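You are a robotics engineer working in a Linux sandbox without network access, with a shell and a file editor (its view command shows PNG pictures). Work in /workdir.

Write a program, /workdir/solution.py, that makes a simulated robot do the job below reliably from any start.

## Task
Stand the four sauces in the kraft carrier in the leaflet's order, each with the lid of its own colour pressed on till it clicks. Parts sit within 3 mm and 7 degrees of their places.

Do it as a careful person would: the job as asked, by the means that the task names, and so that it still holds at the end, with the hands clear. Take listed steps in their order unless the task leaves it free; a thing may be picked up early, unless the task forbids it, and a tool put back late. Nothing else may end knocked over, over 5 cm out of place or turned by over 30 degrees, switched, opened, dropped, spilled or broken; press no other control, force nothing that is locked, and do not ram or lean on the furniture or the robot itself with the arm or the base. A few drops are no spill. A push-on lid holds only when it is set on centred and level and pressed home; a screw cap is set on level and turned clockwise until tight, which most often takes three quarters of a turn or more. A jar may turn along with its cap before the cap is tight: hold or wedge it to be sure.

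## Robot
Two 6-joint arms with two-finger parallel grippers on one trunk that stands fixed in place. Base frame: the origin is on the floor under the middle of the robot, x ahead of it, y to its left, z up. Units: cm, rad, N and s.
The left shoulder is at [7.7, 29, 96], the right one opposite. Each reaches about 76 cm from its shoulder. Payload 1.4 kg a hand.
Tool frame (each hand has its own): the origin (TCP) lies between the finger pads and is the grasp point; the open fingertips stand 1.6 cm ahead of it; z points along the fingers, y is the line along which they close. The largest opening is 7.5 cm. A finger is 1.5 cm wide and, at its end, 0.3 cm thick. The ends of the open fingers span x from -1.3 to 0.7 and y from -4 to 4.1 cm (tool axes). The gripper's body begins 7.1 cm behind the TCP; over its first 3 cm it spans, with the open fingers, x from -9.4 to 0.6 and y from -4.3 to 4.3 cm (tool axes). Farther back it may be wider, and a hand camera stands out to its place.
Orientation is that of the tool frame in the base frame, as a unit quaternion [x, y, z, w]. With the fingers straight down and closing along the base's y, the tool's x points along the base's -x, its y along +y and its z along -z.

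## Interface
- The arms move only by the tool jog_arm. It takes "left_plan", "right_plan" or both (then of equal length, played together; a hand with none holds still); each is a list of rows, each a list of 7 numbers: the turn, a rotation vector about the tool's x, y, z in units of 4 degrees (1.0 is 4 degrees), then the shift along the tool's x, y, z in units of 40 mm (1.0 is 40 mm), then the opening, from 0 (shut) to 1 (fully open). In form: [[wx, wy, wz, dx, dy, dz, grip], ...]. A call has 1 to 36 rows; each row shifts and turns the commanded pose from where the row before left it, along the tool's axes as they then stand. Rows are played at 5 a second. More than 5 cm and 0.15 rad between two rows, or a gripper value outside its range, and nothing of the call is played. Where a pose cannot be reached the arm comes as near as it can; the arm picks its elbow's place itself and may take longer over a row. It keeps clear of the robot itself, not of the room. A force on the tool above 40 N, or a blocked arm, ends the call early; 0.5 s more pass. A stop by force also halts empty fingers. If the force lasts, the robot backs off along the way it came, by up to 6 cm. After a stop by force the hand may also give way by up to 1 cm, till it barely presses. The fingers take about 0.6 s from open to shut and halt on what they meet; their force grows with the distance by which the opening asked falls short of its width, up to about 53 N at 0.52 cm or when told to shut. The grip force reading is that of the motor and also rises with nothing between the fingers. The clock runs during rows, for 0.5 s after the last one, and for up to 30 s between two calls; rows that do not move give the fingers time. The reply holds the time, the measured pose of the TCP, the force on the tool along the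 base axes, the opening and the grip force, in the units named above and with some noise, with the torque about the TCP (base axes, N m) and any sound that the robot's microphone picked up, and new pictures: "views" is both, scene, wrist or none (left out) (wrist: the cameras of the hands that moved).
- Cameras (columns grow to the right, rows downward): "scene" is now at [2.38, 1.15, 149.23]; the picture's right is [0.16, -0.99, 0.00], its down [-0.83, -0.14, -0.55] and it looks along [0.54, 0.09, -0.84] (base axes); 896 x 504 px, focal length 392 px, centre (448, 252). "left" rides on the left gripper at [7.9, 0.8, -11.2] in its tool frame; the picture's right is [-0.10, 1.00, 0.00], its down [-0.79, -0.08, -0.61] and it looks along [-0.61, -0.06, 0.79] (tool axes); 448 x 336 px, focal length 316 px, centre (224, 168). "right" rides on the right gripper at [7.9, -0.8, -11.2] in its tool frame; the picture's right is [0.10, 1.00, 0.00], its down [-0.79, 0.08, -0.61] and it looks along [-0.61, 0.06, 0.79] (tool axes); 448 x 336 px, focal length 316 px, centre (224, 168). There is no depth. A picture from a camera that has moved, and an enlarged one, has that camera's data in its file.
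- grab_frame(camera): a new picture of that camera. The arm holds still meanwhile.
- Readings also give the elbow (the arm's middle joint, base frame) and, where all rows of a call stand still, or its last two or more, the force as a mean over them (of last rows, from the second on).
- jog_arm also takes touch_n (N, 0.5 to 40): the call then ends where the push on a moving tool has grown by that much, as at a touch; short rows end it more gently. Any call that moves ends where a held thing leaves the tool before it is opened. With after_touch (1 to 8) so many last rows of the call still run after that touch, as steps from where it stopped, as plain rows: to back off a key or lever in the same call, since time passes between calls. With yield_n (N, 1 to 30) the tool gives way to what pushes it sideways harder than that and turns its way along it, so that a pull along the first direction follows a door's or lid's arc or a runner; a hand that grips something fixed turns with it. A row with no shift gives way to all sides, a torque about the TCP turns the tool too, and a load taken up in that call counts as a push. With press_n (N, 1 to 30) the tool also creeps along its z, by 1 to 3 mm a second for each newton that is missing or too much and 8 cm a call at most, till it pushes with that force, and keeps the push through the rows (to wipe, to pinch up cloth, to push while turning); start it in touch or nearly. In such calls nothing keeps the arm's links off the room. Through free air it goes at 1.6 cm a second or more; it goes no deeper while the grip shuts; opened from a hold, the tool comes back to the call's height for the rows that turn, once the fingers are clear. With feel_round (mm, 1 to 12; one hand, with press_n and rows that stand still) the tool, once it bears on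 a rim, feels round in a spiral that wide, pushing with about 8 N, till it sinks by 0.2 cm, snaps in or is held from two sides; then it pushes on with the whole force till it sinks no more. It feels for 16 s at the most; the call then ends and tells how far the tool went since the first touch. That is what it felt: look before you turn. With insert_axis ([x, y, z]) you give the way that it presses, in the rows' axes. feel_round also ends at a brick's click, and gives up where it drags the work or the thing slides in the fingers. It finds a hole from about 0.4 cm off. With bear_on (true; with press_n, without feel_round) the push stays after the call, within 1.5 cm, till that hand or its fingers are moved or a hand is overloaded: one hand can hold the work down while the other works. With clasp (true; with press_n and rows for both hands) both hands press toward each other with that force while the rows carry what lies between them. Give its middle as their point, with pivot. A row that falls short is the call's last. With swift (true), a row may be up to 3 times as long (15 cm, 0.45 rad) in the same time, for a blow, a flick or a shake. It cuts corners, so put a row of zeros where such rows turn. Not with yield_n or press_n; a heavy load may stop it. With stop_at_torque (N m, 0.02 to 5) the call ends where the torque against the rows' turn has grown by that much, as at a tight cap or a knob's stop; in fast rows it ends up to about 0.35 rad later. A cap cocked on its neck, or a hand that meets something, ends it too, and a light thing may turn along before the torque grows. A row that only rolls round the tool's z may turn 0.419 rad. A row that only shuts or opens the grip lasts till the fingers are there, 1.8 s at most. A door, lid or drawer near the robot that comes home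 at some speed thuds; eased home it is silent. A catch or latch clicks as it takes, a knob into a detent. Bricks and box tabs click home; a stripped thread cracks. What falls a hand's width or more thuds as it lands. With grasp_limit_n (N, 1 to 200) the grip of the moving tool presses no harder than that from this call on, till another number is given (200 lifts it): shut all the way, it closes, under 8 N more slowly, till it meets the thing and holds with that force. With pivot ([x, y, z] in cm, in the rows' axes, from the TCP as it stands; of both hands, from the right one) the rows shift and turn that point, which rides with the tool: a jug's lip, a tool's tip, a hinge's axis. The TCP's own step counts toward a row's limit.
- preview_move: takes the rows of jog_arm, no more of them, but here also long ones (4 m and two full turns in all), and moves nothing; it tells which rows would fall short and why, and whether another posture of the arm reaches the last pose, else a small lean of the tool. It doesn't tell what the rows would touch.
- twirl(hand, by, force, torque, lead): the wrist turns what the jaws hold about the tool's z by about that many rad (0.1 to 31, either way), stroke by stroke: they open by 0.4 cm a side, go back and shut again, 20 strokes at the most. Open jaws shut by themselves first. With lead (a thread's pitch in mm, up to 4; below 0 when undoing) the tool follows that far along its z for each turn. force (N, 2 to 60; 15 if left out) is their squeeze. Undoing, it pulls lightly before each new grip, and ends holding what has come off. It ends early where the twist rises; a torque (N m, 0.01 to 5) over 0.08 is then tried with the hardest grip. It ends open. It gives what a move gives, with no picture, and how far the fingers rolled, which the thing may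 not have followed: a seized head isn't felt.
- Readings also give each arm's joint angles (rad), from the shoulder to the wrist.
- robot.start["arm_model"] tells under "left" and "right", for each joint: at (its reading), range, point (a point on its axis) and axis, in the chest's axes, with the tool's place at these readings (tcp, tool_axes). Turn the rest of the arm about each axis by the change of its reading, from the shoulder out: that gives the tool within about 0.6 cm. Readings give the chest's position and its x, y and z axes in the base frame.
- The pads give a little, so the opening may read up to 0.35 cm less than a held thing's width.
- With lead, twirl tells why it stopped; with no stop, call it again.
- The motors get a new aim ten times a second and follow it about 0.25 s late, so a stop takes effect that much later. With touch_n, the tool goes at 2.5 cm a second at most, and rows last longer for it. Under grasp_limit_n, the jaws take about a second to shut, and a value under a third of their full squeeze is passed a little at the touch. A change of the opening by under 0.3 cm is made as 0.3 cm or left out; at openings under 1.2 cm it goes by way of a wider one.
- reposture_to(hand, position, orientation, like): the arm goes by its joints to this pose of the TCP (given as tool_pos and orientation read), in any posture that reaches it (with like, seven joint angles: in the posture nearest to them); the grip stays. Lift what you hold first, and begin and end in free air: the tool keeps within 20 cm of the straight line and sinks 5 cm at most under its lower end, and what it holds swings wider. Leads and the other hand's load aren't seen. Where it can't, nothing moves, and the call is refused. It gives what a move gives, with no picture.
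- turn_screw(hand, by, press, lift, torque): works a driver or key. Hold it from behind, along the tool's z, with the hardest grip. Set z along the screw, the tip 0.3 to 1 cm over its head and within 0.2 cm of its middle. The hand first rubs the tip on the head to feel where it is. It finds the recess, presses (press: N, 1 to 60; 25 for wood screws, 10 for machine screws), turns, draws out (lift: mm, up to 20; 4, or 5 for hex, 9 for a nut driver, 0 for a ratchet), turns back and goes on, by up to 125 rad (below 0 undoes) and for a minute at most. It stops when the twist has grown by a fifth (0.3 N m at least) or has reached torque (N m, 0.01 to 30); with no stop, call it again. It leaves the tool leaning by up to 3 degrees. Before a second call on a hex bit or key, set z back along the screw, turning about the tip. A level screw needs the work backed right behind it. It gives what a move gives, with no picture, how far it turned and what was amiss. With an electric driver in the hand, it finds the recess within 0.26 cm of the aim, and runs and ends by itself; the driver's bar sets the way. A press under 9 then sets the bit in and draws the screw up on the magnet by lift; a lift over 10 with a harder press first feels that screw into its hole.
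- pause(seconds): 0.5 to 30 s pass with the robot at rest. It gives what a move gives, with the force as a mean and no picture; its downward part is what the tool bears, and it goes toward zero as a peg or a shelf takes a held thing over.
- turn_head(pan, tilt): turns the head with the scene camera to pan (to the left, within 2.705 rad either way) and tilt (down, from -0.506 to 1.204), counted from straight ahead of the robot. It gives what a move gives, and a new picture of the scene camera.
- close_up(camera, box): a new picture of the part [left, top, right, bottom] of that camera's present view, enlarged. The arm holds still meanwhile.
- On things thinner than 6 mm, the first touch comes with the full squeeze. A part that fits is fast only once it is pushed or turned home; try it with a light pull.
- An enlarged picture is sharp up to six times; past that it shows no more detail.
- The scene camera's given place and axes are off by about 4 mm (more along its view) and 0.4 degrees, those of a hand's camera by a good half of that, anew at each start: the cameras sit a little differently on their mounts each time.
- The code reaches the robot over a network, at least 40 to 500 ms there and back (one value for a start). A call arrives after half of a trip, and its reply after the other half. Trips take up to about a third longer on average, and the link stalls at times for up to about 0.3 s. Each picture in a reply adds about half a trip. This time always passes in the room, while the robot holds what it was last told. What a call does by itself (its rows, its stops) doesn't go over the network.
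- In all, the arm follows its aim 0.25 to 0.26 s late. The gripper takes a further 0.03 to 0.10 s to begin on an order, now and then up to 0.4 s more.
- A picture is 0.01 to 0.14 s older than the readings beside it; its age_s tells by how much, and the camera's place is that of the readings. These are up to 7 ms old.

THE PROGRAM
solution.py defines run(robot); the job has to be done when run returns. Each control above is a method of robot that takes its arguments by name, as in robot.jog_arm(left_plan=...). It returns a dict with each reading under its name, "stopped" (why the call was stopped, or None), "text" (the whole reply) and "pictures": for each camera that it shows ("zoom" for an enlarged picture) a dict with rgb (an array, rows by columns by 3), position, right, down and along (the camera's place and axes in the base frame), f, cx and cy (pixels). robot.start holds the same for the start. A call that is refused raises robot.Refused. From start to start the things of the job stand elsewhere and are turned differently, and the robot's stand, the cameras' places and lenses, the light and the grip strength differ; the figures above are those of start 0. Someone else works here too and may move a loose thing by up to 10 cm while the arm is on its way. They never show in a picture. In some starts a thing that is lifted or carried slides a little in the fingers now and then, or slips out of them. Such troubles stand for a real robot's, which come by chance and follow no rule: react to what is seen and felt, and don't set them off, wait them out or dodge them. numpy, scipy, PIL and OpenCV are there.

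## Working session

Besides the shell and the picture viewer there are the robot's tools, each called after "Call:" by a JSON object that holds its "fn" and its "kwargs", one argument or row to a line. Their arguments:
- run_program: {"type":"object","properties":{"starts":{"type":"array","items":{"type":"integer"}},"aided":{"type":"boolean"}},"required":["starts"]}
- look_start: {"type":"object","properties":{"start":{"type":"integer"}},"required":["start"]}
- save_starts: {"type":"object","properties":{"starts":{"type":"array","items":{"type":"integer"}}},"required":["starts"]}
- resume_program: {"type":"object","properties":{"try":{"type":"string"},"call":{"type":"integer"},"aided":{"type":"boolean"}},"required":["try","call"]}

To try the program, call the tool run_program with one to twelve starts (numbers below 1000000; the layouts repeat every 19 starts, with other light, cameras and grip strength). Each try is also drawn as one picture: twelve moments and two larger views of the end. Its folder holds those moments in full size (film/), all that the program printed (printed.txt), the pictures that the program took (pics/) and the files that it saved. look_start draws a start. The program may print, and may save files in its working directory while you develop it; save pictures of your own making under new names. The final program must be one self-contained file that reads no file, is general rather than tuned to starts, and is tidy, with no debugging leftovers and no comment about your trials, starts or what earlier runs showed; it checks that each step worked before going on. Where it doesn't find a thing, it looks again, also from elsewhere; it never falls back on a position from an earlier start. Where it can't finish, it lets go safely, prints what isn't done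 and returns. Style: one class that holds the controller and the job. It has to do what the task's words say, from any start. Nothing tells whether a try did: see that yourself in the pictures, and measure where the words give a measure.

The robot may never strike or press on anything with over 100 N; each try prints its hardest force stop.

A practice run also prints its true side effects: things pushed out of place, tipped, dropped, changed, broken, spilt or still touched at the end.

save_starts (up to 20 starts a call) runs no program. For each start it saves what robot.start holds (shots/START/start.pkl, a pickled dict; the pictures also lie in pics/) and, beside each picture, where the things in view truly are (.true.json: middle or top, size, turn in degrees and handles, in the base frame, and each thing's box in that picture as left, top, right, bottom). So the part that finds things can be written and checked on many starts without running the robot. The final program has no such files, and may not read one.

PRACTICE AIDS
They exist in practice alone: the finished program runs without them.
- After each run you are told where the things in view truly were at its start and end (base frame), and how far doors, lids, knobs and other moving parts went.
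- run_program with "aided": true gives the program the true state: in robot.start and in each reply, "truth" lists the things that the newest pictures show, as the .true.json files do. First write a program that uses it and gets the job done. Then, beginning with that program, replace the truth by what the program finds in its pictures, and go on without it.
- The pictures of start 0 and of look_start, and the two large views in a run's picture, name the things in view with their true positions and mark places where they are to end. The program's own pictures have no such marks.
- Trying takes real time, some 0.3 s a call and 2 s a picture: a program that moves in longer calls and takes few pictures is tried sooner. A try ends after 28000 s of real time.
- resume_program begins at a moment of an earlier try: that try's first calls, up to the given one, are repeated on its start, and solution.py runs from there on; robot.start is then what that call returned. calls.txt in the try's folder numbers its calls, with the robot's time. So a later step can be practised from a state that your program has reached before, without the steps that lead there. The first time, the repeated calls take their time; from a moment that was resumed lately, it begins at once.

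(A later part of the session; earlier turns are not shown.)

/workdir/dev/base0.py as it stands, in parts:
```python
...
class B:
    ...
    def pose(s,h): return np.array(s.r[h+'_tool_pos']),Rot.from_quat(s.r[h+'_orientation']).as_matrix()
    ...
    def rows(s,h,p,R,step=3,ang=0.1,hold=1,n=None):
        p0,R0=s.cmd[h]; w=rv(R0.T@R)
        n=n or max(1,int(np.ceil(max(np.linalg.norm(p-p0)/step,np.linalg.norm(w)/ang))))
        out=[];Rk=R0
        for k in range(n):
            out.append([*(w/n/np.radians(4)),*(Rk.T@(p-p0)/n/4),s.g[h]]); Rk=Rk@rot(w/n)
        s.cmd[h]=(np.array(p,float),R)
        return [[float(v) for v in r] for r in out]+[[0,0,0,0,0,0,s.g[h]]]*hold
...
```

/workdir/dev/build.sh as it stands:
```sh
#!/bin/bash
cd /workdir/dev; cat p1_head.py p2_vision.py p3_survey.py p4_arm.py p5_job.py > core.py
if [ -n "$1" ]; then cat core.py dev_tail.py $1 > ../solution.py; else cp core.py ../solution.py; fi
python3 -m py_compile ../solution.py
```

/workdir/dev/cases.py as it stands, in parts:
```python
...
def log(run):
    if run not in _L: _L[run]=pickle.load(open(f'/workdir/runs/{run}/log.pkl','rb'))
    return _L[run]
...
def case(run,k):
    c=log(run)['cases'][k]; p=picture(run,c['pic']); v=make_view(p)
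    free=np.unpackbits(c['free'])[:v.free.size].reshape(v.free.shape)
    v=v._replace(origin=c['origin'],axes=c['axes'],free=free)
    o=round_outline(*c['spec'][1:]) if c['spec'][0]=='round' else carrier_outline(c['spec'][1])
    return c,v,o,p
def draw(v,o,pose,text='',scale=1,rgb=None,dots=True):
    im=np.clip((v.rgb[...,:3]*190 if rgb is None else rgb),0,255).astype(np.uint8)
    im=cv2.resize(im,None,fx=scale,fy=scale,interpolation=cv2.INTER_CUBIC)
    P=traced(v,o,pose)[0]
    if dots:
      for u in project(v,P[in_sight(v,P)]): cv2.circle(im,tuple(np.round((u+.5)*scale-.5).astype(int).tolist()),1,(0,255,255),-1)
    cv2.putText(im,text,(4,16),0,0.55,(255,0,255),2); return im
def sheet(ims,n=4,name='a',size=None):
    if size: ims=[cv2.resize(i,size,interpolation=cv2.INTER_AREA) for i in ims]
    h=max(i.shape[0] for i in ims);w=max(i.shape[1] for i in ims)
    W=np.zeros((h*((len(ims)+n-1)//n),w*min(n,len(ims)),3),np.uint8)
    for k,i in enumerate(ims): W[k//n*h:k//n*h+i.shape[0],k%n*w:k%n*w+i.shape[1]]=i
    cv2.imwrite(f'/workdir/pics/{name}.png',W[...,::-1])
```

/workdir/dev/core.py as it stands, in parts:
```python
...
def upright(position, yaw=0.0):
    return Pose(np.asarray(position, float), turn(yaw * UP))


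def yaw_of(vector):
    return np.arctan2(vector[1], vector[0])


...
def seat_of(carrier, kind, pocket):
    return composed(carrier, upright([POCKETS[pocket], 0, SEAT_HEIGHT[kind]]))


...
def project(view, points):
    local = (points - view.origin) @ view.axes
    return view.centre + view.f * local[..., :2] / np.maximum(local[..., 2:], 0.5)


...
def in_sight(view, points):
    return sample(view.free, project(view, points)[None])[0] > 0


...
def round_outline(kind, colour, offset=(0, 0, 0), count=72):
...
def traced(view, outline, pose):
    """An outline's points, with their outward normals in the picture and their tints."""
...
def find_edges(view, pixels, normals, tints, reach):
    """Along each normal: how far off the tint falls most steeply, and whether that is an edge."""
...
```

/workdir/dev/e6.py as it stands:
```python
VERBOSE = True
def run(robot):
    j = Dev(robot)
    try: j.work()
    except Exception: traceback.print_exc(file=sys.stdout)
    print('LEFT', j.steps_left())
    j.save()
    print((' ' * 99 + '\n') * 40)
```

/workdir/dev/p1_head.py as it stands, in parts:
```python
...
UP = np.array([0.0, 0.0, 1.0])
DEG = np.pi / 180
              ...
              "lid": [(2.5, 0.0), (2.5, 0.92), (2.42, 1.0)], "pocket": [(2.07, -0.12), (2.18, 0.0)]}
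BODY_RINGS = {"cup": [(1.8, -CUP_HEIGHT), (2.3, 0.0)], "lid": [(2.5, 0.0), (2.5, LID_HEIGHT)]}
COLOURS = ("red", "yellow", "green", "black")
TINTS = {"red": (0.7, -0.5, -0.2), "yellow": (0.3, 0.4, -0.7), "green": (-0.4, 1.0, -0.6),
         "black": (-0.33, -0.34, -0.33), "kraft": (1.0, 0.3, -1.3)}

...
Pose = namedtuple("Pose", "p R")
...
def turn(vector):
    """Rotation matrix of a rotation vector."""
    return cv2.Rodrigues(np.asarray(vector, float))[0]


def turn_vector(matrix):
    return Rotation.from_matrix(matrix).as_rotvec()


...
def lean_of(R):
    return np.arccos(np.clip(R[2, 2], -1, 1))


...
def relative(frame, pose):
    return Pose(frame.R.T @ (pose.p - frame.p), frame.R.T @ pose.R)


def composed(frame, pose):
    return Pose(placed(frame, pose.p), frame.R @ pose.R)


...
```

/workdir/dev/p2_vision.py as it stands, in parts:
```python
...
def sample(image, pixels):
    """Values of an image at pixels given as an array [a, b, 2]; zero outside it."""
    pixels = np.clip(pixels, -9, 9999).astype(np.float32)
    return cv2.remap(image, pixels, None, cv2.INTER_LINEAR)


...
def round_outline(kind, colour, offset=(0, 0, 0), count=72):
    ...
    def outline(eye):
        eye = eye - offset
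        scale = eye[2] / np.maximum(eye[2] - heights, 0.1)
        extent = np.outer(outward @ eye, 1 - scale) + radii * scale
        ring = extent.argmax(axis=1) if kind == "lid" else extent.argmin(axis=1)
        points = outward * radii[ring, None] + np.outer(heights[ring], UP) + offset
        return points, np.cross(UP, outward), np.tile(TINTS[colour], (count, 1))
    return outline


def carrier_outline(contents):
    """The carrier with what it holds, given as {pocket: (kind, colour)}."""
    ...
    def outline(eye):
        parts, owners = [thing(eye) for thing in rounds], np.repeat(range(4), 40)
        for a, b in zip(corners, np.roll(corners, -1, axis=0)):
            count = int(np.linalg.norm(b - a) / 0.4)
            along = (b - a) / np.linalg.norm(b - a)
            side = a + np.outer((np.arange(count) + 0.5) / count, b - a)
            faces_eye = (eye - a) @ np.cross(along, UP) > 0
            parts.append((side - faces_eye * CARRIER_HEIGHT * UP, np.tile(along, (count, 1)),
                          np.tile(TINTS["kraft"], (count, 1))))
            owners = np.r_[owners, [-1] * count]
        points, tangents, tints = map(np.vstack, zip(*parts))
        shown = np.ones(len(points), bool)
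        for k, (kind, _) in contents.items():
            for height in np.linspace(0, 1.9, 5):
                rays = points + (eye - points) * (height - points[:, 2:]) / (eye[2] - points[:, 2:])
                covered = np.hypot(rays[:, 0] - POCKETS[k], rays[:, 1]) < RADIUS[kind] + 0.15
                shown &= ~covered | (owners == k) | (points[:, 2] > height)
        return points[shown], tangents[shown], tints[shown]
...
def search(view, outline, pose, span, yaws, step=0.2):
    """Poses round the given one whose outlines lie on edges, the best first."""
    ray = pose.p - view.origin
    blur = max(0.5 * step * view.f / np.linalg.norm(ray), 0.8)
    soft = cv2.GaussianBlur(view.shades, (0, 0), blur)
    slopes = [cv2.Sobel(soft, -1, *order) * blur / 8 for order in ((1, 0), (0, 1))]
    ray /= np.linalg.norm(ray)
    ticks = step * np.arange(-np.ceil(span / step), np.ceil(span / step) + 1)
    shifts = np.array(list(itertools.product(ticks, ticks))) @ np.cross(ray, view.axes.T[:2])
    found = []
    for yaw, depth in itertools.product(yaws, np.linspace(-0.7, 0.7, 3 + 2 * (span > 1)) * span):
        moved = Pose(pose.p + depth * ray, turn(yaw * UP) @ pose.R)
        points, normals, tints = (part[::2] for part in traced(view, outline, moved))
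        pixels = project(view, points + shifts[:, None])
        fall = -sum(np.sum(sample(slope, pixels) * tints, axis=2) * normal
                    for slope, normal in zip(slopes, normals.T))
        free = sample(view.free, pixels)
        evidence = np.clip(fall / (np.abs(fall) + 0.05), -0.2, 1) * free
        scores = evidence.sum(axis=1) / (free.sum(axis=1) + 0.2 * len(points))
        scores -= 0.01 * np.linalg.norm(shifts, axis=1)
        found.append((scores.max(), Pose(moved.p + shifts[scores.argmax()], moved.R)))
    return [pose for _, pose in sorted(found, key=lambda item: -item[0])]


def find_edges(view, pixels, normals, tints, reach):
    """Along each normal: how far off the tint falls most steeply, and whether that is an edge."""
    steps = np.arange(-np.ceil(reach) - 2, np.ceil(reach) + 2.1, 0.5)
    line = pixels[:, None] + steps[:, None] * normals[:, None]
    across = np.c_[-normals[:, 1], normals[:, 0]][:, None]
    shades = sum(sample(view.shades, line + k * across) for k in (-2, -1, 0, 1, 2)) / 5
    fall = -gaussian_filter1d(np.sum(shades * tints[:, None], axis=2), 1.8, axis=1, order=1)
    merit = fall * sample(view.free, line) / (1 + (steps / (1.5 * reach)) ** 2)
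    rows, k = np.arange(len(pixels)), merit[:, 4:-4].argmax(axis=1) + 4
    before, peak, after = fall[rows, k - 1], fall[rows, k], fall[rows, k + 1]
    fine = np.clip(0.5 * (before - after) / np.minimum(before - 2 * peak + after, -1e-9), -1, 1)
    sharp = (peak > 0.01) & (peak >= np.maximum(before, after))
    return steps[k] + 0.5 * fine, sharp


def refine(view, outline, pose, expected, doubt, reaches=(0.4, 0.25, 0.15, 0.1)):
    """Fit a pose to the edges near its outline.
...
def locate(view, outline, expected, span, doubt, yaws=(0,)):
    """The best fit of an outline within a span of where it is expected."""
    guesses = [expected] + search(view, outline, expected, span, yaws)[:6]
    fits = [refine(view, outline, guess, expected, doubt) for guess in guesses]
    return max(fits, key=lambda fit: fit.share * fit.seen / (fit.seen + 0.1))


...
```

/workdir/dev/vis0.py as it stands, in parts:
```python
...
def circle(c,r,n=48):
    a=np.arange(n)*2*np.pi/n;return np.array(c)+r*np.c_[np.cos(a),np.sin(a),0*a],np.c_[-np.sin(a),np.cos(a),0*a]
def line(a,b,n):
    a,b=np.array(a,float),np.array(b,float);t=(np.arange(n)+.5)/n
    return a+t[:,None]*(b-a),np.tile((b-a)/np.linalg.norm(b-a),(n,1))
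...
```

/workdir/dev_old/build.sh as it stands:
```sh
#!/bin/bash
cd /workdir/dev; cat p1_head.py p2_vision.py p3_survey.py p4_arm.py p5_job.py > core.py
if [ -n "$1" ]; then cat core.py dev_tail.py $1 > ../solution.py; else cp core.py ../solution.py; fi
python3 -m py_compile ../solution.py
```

View /workdir/pics/a.png

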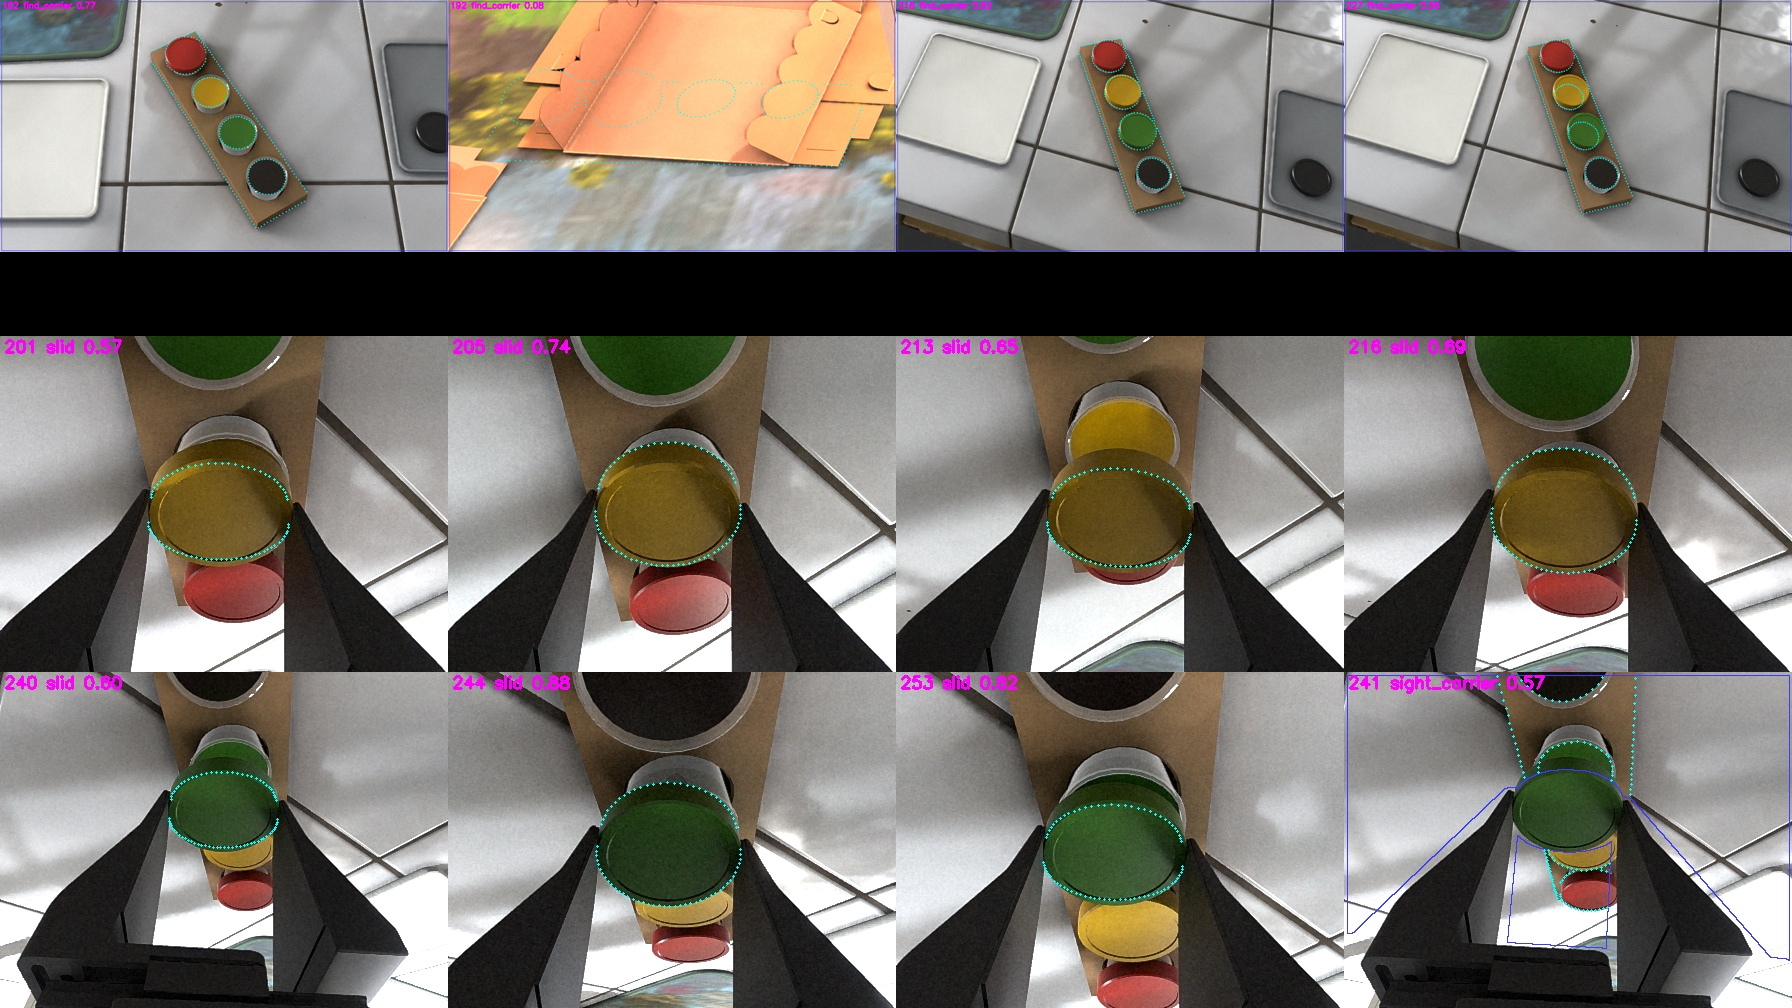

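```bash
cd /workdir/dev && python3 - <<'EOF'
def sub(f,a,b):
    s=open(f).read(); assert s.count(a)==1,(f,a); open(f,'w').write(s.replace(a,b))
sub('p2_vision.py','''        points = outward * radii[ring, None] + np.outer(heights[ring], UP) + offset
        return points, np.cross(UP, outward), np.tile(TINTS[colour], (count, 1))
''','''        points = outward * radii[ring, None] + np.outer(heights[ring], UP)
        shoulder = outward[(outward @ eye > 0.3 * eye[2]) & (kind == "lid")]
        points = np.vstack([points, shoulder * LID_SHOULDER[0] + LID_SHOULDER[1] * UP])
        tints = np.array([TINTS[colour]] * count + [TINTS["bright"]] * len(shoulder))
        return points + offset, np.cross(UP, np.vstack([outward, shoulder])), tints
''')
sub('p2_vision.py','''        parts, owners = [thing(eye) for thing in rounds], np.repeat(range(4), 40)
''','''        parts = [thing(eye) for thing in rounds]
''')
sub('p2_vision.py','''            owners = np.r_[owners, [-1] * count]
''','')
sub('p2_vision.py','''        shown = np.ones(len(points), bool)
''','''        owners = np.repeat(range(len(parts)), [len(part[0]) for part in parts])
        shown = np.ones(len(points), bool)
''')
sub('p1_head.py','''"kraft": (1.0, 0.3, -1.3)}''','''"kraft": (1.0, 0.3, -1.3), "bright": (0.33, 0.34, 0.33)}''')
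sub('p1_head.py','''BODY_RINGS =''','''LID_SHOULDER = (2.48, 0.94)
BODY_RINGS =''')
EOF
./build.sh e6.py; cat > t23.py <<'EOF'
from cases import *
import sys
ims=[]
for run in sys.argv[1:]:
  L=log(run)['cases']; seen=set(); ref=None
  for k,c in enumerate(L):
    if c['who']=='sight_thing': ref=None
    if c['who'] not in('slid','sight_held') or c['spec'][1]!='lid' or c['pic'] in seen: continue
    seen.add(c['pic']); c,v,o,p=case(run,k); cam=Pose(v.origin,v.axes)
    if ref is None:
        f=locate(v,o,Pose(*c['expected']),c['span'],c['doubt']); ref=relative(cam,f.pose); print(run,k,c['spec'][2],'first %.2f'%f.share,relative(cam,f.pose).p-relative(cam,Pose(*c['fit'][0])).p); continue
    last=composed(cam,ref); f=refine(v,o,last,last,(0.01,0.01,0.1*DEG,0.001),(0.1,))
    S=[locate(v,o,Pose(last.p,turn(a*DEG*v.axes[:,0])@last.R),0.8,(0.5,0.5,3*DEG,0.001)) for a in (0,-12,12)]
    g=max(S,key=lambda x:x.share)
    print('    ',k,'same %.2f'%f.share,'best %.2f'%g.share,(g.pose.p-last.p)@v.axes,turn_vector(g.pose.R@last.R.T)@v.axes/DEG,'<<<' if g.share>f.share+.15 else '')
    if g.share>f.share+.15: ims.append(draw(v,o,f.pose,f'{k} {f.share:.2f}'))
if ims: sheet(ims[:12],4,size=(448,336))
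EOF
python3 t23.py 011_start0 011_start7 | cut -c1-110
```

```text
011_start0 156 red first 0.77 [-0.   -0.02  0.04]
     161 same 0.28 best 0.54 [ 0.13  0.13 -0.66] [3.35 0.69 1.32] <<<
     168 same 0.49 best 0.68 [ 0.03  0.05 -0.1 ] [1.95 0.14 0.09] <<<
     170 same 0.53 best 0.74 [ 0.03  0.05 -0.15] [ 2.35 -0.12  0.31] <<<
011_start0 188 yellow first 0.77 [ 0.   -0.03  0.16]
     193 same 0.27 best 0.57 [ 0.02  0.06 -0.16] [2.47 0.75 0.78] <<<
     200 same 0.60 best 0.65 [-0.02 -0.01  0.19] [-1.01  0.23  0.12] 
     206 same 0.52 best 0.65 [-0.07 -0.07 -0.02] [ 5.4  -1.55 -1.21] 
011_start0 224 green first 0.78 [-0.   -0.01  0.03]
     229 same 0.40 best 0.55 [ 0.03  0.05 -0.02] [1.84 0.31 0.35] 
     236 same 0.55 best 0.61 [ 0.02  0.04 -0.06] [ 1.97 -0.06 -0.15] 
     238 same 0.55 best 0.63 [ 0.04  0.04 -0.03] [ 1.24  0.14 -0.23] 
011_start0 252 black first 0.82 [ 0.   -0.01  0.05]
     257 same 0.48 best 0.50 [-0.01  0.19  0.35] [10.25  0.45  0.42] 
     264 same 0.43 best 0.53 [-0.07 -0.11  0.15] [ 1.52 -3.49 -3.8 ] 
     270 same 0.56 best 0.53 [-0.12 -0.12  0.45] [-0.   -2.25 -2.37] 
011_start7 167 red first 0.87 [-0.   -0.01  0.02]
     168 same 0.44 best 0.54 [ 0.01  0.02 -0.03] [2.51 0.1  0.08] 
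     171 same 0.53 best 0.57 [ 0.02 -0.02 -0.05] [ 0.25 -0.28 -0.38] 
     173 same 0.71 best 0.73 [ 0.   -0.02  0.06] [0.18 0.32 0.42] 
011_start7 185 yellow first 0.83 [ 0.   -0.01  0.02]
     190 same 0.37 best 0.44 [-0.08  0.13  0.93] [3.62 2.84 3.21] 
     197 same 0.51 best 0.54 [-0.04 -0.09  0.15] [ 0.04 -3.99 -5.5 ] 
     203 same 0.67 best 0.70 [0.   0.02 0.22] [-2.14 -0.49  1.36] 
     209 same 0.14 best 0.53 [0.01 0.47 0.39] [9.92 2.96 2.72] <<<
     215 same 0.11 best 0.64 [ 0.01  0.26 -0.02] [-0.06  2.22  2.58] <<<
     221 same 0.17 best 0.66 [ 0.02  0.29 -0.02] [-0.91  2.97  3.06] <<<
011_start7 231 green first 0.87 [ 0.   -0.01  0.03]
     236 same 0.36 best 0.52 [-0.16  0.07  1.26] [ 9.11 -0.69 -0.58] <<<
     243 same 0.77 best 0.74 [-0.01 -0.    0.09] [-0.46  0.13  0.25] 
     249 same 0.46 best 0.53 [-0.04 -0.16 -0.21] [ 0.2  -5.25 -5.99] 
     255 same 0.14 best 0.58 [ 0.04  0.21 -0.45] [21.04  2.34  3.32] <<<
     261 same 0.19 best 0.41 [ 0.16  0.64 -0.71] [13.17  3.99  7.13] <<<
     267 same 0.13 best 0.59 [ 0.01  0.19 -0.32] [20.3   2.1   3.04] <<<
011_start7 282 black first 0.89 [ 0.   -0.    0.02]
     287 same 0.40 best 0.56 [-0.18  0.11  1.23] [ 9.39 -0.28 -0.23] <<<
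     294 same 0.60 best 0.53 [ 0.04 -0.42 -0.63] [-17.09  -0.83  -1.89] 
     296 same 0.55 best 0.63 [-0.01  0.04  0.28] [-2.96 -0.21 -0.37] 
     302 same 0.17 best 0.61 [-0.07  0.92  0.07] [9.29 2.66 2.01] <<<
     308 same 0.13 best 0.62 [-0.04  0.76 -0.11] [-6.49  0.22 -0.24] <<<
     314 same 0.24 best 0.57 [-0.08  0.42  0.29] [-16.77   2.02   2.23] <<<
```

```bash
cd /workdir/dev && cat >> cases.py <<'EOF'
def show(v,o,pose,text='',scale=3,half=230,reach=0.15):
    im=draw(v,o,pose,'',scale,dots=False); P,N,t=traced(v,o,pose); per=v.f/np.linalg.norm(pose.p-v.origin); px=project(v,P)
    off,sh=find_edges(v,px,N,t,max(reach*per,1.5)); g=max(0.025,0.5/per)
    for u,n,f,s,ok in zip(px,N,off,sh,in_sight(v,P)):
        if not ok: continue
        c=(0,255,255) if s and abs(f)/per<2*g else (255,0,255) if s else (255,255,255)
        a=tuple(np.round((u+.5)*scale-.5).astype(int).tolist()); b=tuple(np.round((u+f*n*s+.5)*scale-.5).astype(int).tolist())
        cv2.circle(im,a,2,c,-1); cv2.line(im,a,b,c,1)
    u=(project(v,pose.p)*scale).astype(int); im=np.pad(im,((half,half),(half,half),(0,0)))[u[1]:u[1]+2*half,u[0]:u[0]+2*half].copy()
    cv2.putText(im,text,(4,16),0,0.55,(255,0,255),2); return im
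EOF
cat > t24.py <<'EOF'
from cases import *
ims=[]
for run,k in [('011_start0',156),('011_start0',161),('011_start0',168),('011_start0',236),('011_start0',264),('011_start7',168),('011_start7',197),('011_start7',287)]:
    c,v,o,p=case(run,k); f=refine(v,o,Pose(*c['expected']),Pose(*c['expected']),(0.15,0.15,2*DEG,0.001),(0.2,0.15,0.1)); ims.append(show(v,o,f.pose,f'{k} {f.share:.2f}',2.6 if v.f>400 else 3.4))
sheet(ims,4)
EOF
python3 t24.py
```

```text
(no output)
```

View /workdir/pics/a.png

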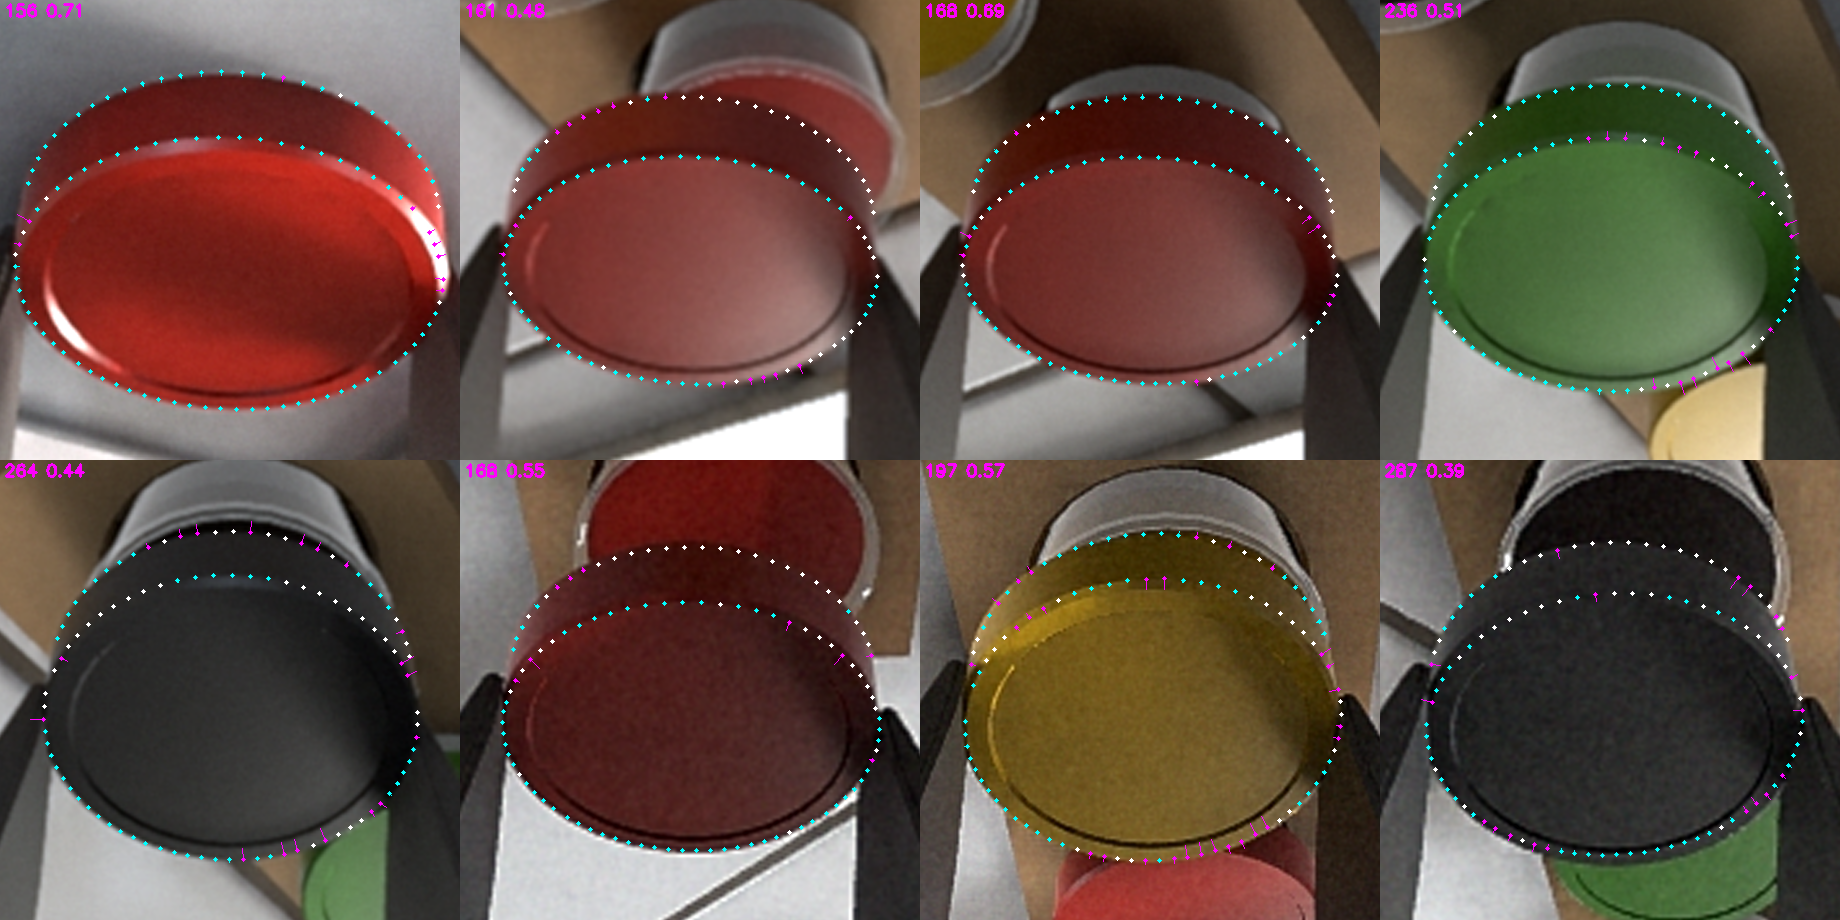

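```bash
cd /workdir/dev && cp p2_vision.py p2_vision.bak && python3 - <<'EOF'
def sub(f,a,b):
    s=open(f).read(); assert s.count(a)==1,(f,a); open(f,'w').write(s.replace(a,b))
sub('p2_vision.py','''        tints = np.array([TINTS[colour]] * count + [TINTS["bright"]] * len(shoulder))
''','''        either = EITHER_WAY * (kind == "lid")
        tints = np.array([(*TINTS[colour], either)] * count + [(*TINTS["bright"], either)] * len(shoulder))
''')
sub('p2_vision.py','np.tile(TINTS["kraft"], (count, 1))','np.tile((*TINTS["kraft"], 0), (count, 1))')
sub('p2_vision.py','sample(slope, pixels) * tints, axis=2)','sample(slope, pixels) * tints[:, :3], axis=2)')
sub('p2_vision.py','''    fall = -gaussian_filter1d(np.sum(shades * tints[:, None], axis=2), 1.8, axis=1, order=1)
''','''    slopes = -gaussian_filter1d(shades, 1.8, axis=1, order=1)
    fall = np.maximum(np.sum(slopes * tints[:, None, :3], axis=2),
                      np.linalg.norm(slopes, axis=2) * tints[:, 3:])
''')
sub('p1_head.py','LID_SHOULDER =','EITHER_WAY = 0.4\nLID_SHOULDER =')
EOF
./build.sh e6.py; cat > t23.py <<'EOF'
from cases import *
import sys, core
D=[]
for run in sys.argv[1:]:
  L=log(run)['cases']; seen=set(); n=0
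  for k,c in enumerate(L):
    if c['who']=='sight_thing': n=0
    if c['who'] not in('slid','sight_held') or c['spec'][1]!='lid' or c['pic'] in seen: continue
    seen.add(c['pic']); n+=1
    if n<=4: D.append((run,k,n,*case(run,k)[:3]))
rng=np.random.default_rng(0)
MOD=(0.1,0.1,1.5*DEG,0.001)
for E in (0,0.3,0.6):
  core.EITHER_WAY=E; rows=[]; rng=np.random.default_rng(0)
  for run,k,n,c,v,o in D:
    cam=Pose(v.origin,v.axes)
    if n==1:
        f=locate(v,o,Pose(*c['expected']),c['span'],c['doubt']); ref=relative(cam,f.pose); continue
    last=composed(cam,ref); f=refine(v,o,last,last,MOD,(0.15,0.1))
    def best(last):
        return max([locate(v,o,Pose(last.p,turn(a*DEG*v.axes[:,0])@last.R),0.8,(0.5,0.5,3*DEG,0.001)) for a in (0,-12,12)],key=lambda x:x.share)
    g=best(last)
    a=rng.uniform(0,6.3); w=Pose(last.p+0.5*(np.cos(a)*v.axes[:,1]+np.sin(a)*v.axes[:,2]),turn(rng.normal()*5*DEG*v.axes[:,0])@last.R)
    f2=refine(v,o,w,w,MOD,(0.15,0.1)); g2=best(w)
    d=lambda x:np.linalg.norm(x.pose.p-last.p); t=lambda x:lean_of(x.pose.R.T@last.R)/DEG
    rows.append((f.share,d(f),t(f),g.share-f.share,d(g),t(g),f2.share,d(f2),g2.share-f2.share,d(g2),t(g2)))
  A=np.array(rows); print('E',E,len(A),'  same share,d,t | best gain,d,t | wrong share,d | gain,d,t'); print(np.percentile(A,[0,10,50,90,100],axis=0),flush=True)
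EOF
OMP_NUM_THREADS=1 timeout 570 python3 t23.py 011_start0 011_start7 011_start1 | cut -c1-110
```

```text
E 0 33   same share,d,t | best gain,d,t | wrong share,d | gain,d,t
[[ 0.35  0.01  0.14 -0.14  0.01  0.54  0.05  0.36  0.06  0.02  0.19]
 [ 0.43  0.02  0.2  -0.03  0.05  0.66  0.14  0.4   0.18  0.05  0.62]
 [ 0.55  0.04  0.47  0.05  0.18  2.23  0.26  0.48  0.34  0.16  2.05]
 [ 0.7   0.07  1.47  0.12  0.74  9.35  0.38  0.54  0.5   0.48  6.99]
 [ 0.8   0.09  3.09  0.21  1.27 17.29  0.64  0.56  0.63  1.14 10.05]]
E 0.3 33   same share,d,t | best gain,d,t | wrong share,d | gain,d,t
[[ 0.49  0.01  0.08 -0.19  0.01  0.05  0.15  0.36  0.01  0.01  0.27]
 [ 0.58  0.01  0.14 -0.09  0.02  0.36  0.19  0.38  0.13  0.02  0.51]
 [ 0.7   0.03  0.41  0.01  0.1   1.88  0.35  0.48  0.35  0.12  2.28]
 [ 0.81  0.07  1.01  0.09  0.22  5.05  0.54  0.52  0.54  0.28  4.84]
 [ 0.88  0.08  1.97  0.13  0.42  5.75  0.69  0.55  0.66  0.42  8.09]]
E 0.6 33   same share,d,t | best gain,d,t | wrong share,d | gain,d,t
[[ 0.57  0.01  0.04 -0.23  0.02  0.22  0.13  0.34  0.05  0.02  0.31]
 [ 0.61  0.02  0.18 -0.06  0.04  0.53  0.26  0.4   0.12  0.05  0.42]
 [ 0.68  0.05  0.55  0.04  0.14  2.68  0.38  0.48  0.32  0.15  2.53]
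 [ 0.79  0.1   1.36  0.13  0.31  5.28  0.61  0.52  0.51  0.38  6.71]
 [ 0.88  0.14  3.91  0.21  0.44  7.16  0.64  0.55  0.59  0.54 14.01]]
```

```bash
cd /workdir/dev && sed -i 's/EITHER_WAY = 0.4/EITHER_WAY = 0.3/' p1_head.py && ./build.sh e6.py && python3 t13.py 011_start0 011_start1 011_start7 011_start13 | grep -v "carrier 0.[01]" | tail -12
```

```text
011_start1 216 2 true ('lid', 'green') got None ('0.49', array([ 0.03, -0.09,  0.01]), 'green') carrier 0.59
108 [0.49 0.63 0.71 0.87 0.93]
```

View /workdir/pics/a.png

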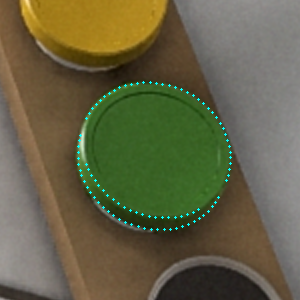

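```bash
cd /workdir/dev && cat > t25.py <<'EOF'
from cases import *
import sys
acc={}
for run in sys.argv[1:]:
  for k,c in enumerate(log(run)['cases']):
    if c['who'] not in('find_carrier','loose_thing') or c['fit'][1]<0.55: continue
    if c['who']=='loose_thing' and (c['spec'][1]!='lid' or c['fit'][1]<0.7): continue
    c,v,o,p=case(run,k); C=Pose(*c['fit'][0])
    if c['who']=='find_carrier': items=[(col,seat_of(C,'lid',j)) for j,(kind,col) in c['spec'][1].items() if kind=='lid']
    else: items=[(c['spec'][2],C)]
    for col,st in items:
        h=v.origin-st.p; st=upright(st.p,yaw_of(h)); o=round_outline('lid',col); f=refine(v,o,st,st,(0.3,0.02,.3*DEG,0.001))
        P,N,t=traced(v,o,f.pose); per=v.f/np.linalg.norm(h); off,sh=find_edges(v,project(v,P),N,t,0.15*per); off=np.where(sh,off/per,np.nan)
        acc.setdefault((c['who'],col),[]).append(np.r_[np.nanmedian(off[:72].reshape(12,6),axis=1),np.nanmedian(off[72:]),f.share])
for key,L in sorted(acc.items()): print(key,len(L),'\n   ',np.round(100*np.nanmedian(L,axis=0)))
EOF
python3 t25.py 011_start0 011_start1 011_start7 011_start13 2>/dev/null
```

```text
('find_carrier', 'black') 4 
    [  2.   1.  -3.   2.   1.   1.   1.   1.  -0. -10.   1.   3.  -2.  66.]
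('find_carrier', 'green') 8 
    [ 0.  1.  1.  2.  2.  1.  1.  1.  0. -3.  1.  3. -2. 66.]
('find_carrier', 'red') 17 
    [ 0.  0.  0. -1. -0.  0.  0.  1. -3.  3.  3.  0. -6. 64.]
('find_carrier', 'yellow') 11 
    [ 1.  0.  0.  2.  2.  1.  1. -0.  0.  1.  1.  1.  1. 74.]
('loose_thing', 'black') 38 
    [-1.  0.  0.  3.  0.  0.  1.  1.  1. -0. -0. -1.  3.  0.]
('loose_thing', 'green') 33 
    [-1. -0. -0.  1.  1.  1.  1.  0. -0.  0. -1. -2.  3. 73.]
('loose_thing', 'red') 25 
    [-1.  0.  0.  2.  1.  0.  1.  0.  0.  2. -0. -1.  3. 76.]
('loose_thing', 'yellow') 25 
    [-3. -2. -0.  2. -1. -0.  0.  1.  0. -1. -1. -2.  4. 67.]
```

```bash
cd /workdir/dev && cat > t26.py <<'EOF'
from cases import *
ims=[]
for run in ['011_start0','011_start1','011_start7','011_start13']:
  n=0
  for k,c in enumerate(log(run)['cases']):
    if c['who']=='loose_thing' and c['spec'][1:]==('lid','black') and c['fit'][1]>0.7 and n<2:
        c,v,o,p=case(run,k); C=Pose(*c['fit'][0]); st=upright(C.p,yaw_of(v.origin-C.p)); f=refine(v,o,st,st,(0.3,0.02,.3*DEG,0.001)); n+=1
        g=locate(v,o,Pose(*c['expected']),c['span'],c['doubt'])
        print(run,k,c['fit'][1:],f.share,f.seen,f.pose.p-st.p,g.share,C.p); ims.append(show(v,o,f.pose,f'{k} {f.share:.2f}',3,150))
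sheet(ims,8)
EOF
python3 t26.py
```

```text
011_start0 18 (np.float64(0.8472222222222222), np.float64(1.0)) 0.0 0.0 [0. 0. 0.] 0.0 [ 52.71 -21.57  76.54]
011_start0 41 (np.float64(0.875), np.float64(1.0)) 0.0 0.0 [0. 0. 0.] 0.0 [ 52.57 -21.58  76.53]
011_start1 16 (np.float64(0.8611111111111112), np.float64(1.0)) 0.0 0.0 [0. 0. 0.] 0.0 [ 39.21 -26.87  76.74]Traceback (most recent call last):
  File "/workdir/dev/t26.py", line 9, in <module>
    print(run,k,c['fit'][1:],f.share,f.seen,f.pose.p-st.p,g.share,C.p); ims.append(show(v,o,f.pose,f'{k} {f.share:.2f}',3,150))
                                                                                   ~~~~^^^^^^^^^^^^^^^^^^^^^^^^^^^^^^^^^^^^^^^
  File "/workdir/dev/cases.py", line 38, in show
    cv2.putText(im,text,(4,16),0,0.55,(255,0,255),2); return im
    ~~~~~~~~~~~^^^^^^^^^^^^^^^^^^^^^^^^^^^^^^^^^^^^^
cv2.error: OpenCV(4.12.0) :-1: error: (-5:Bad argument) in function 'putText'
> Overload resolution failed:
>  - Layout of the output array img is incompatible with cv::Mat
>  - Expected Ptr<cv::UMat> for argument 'img'
```

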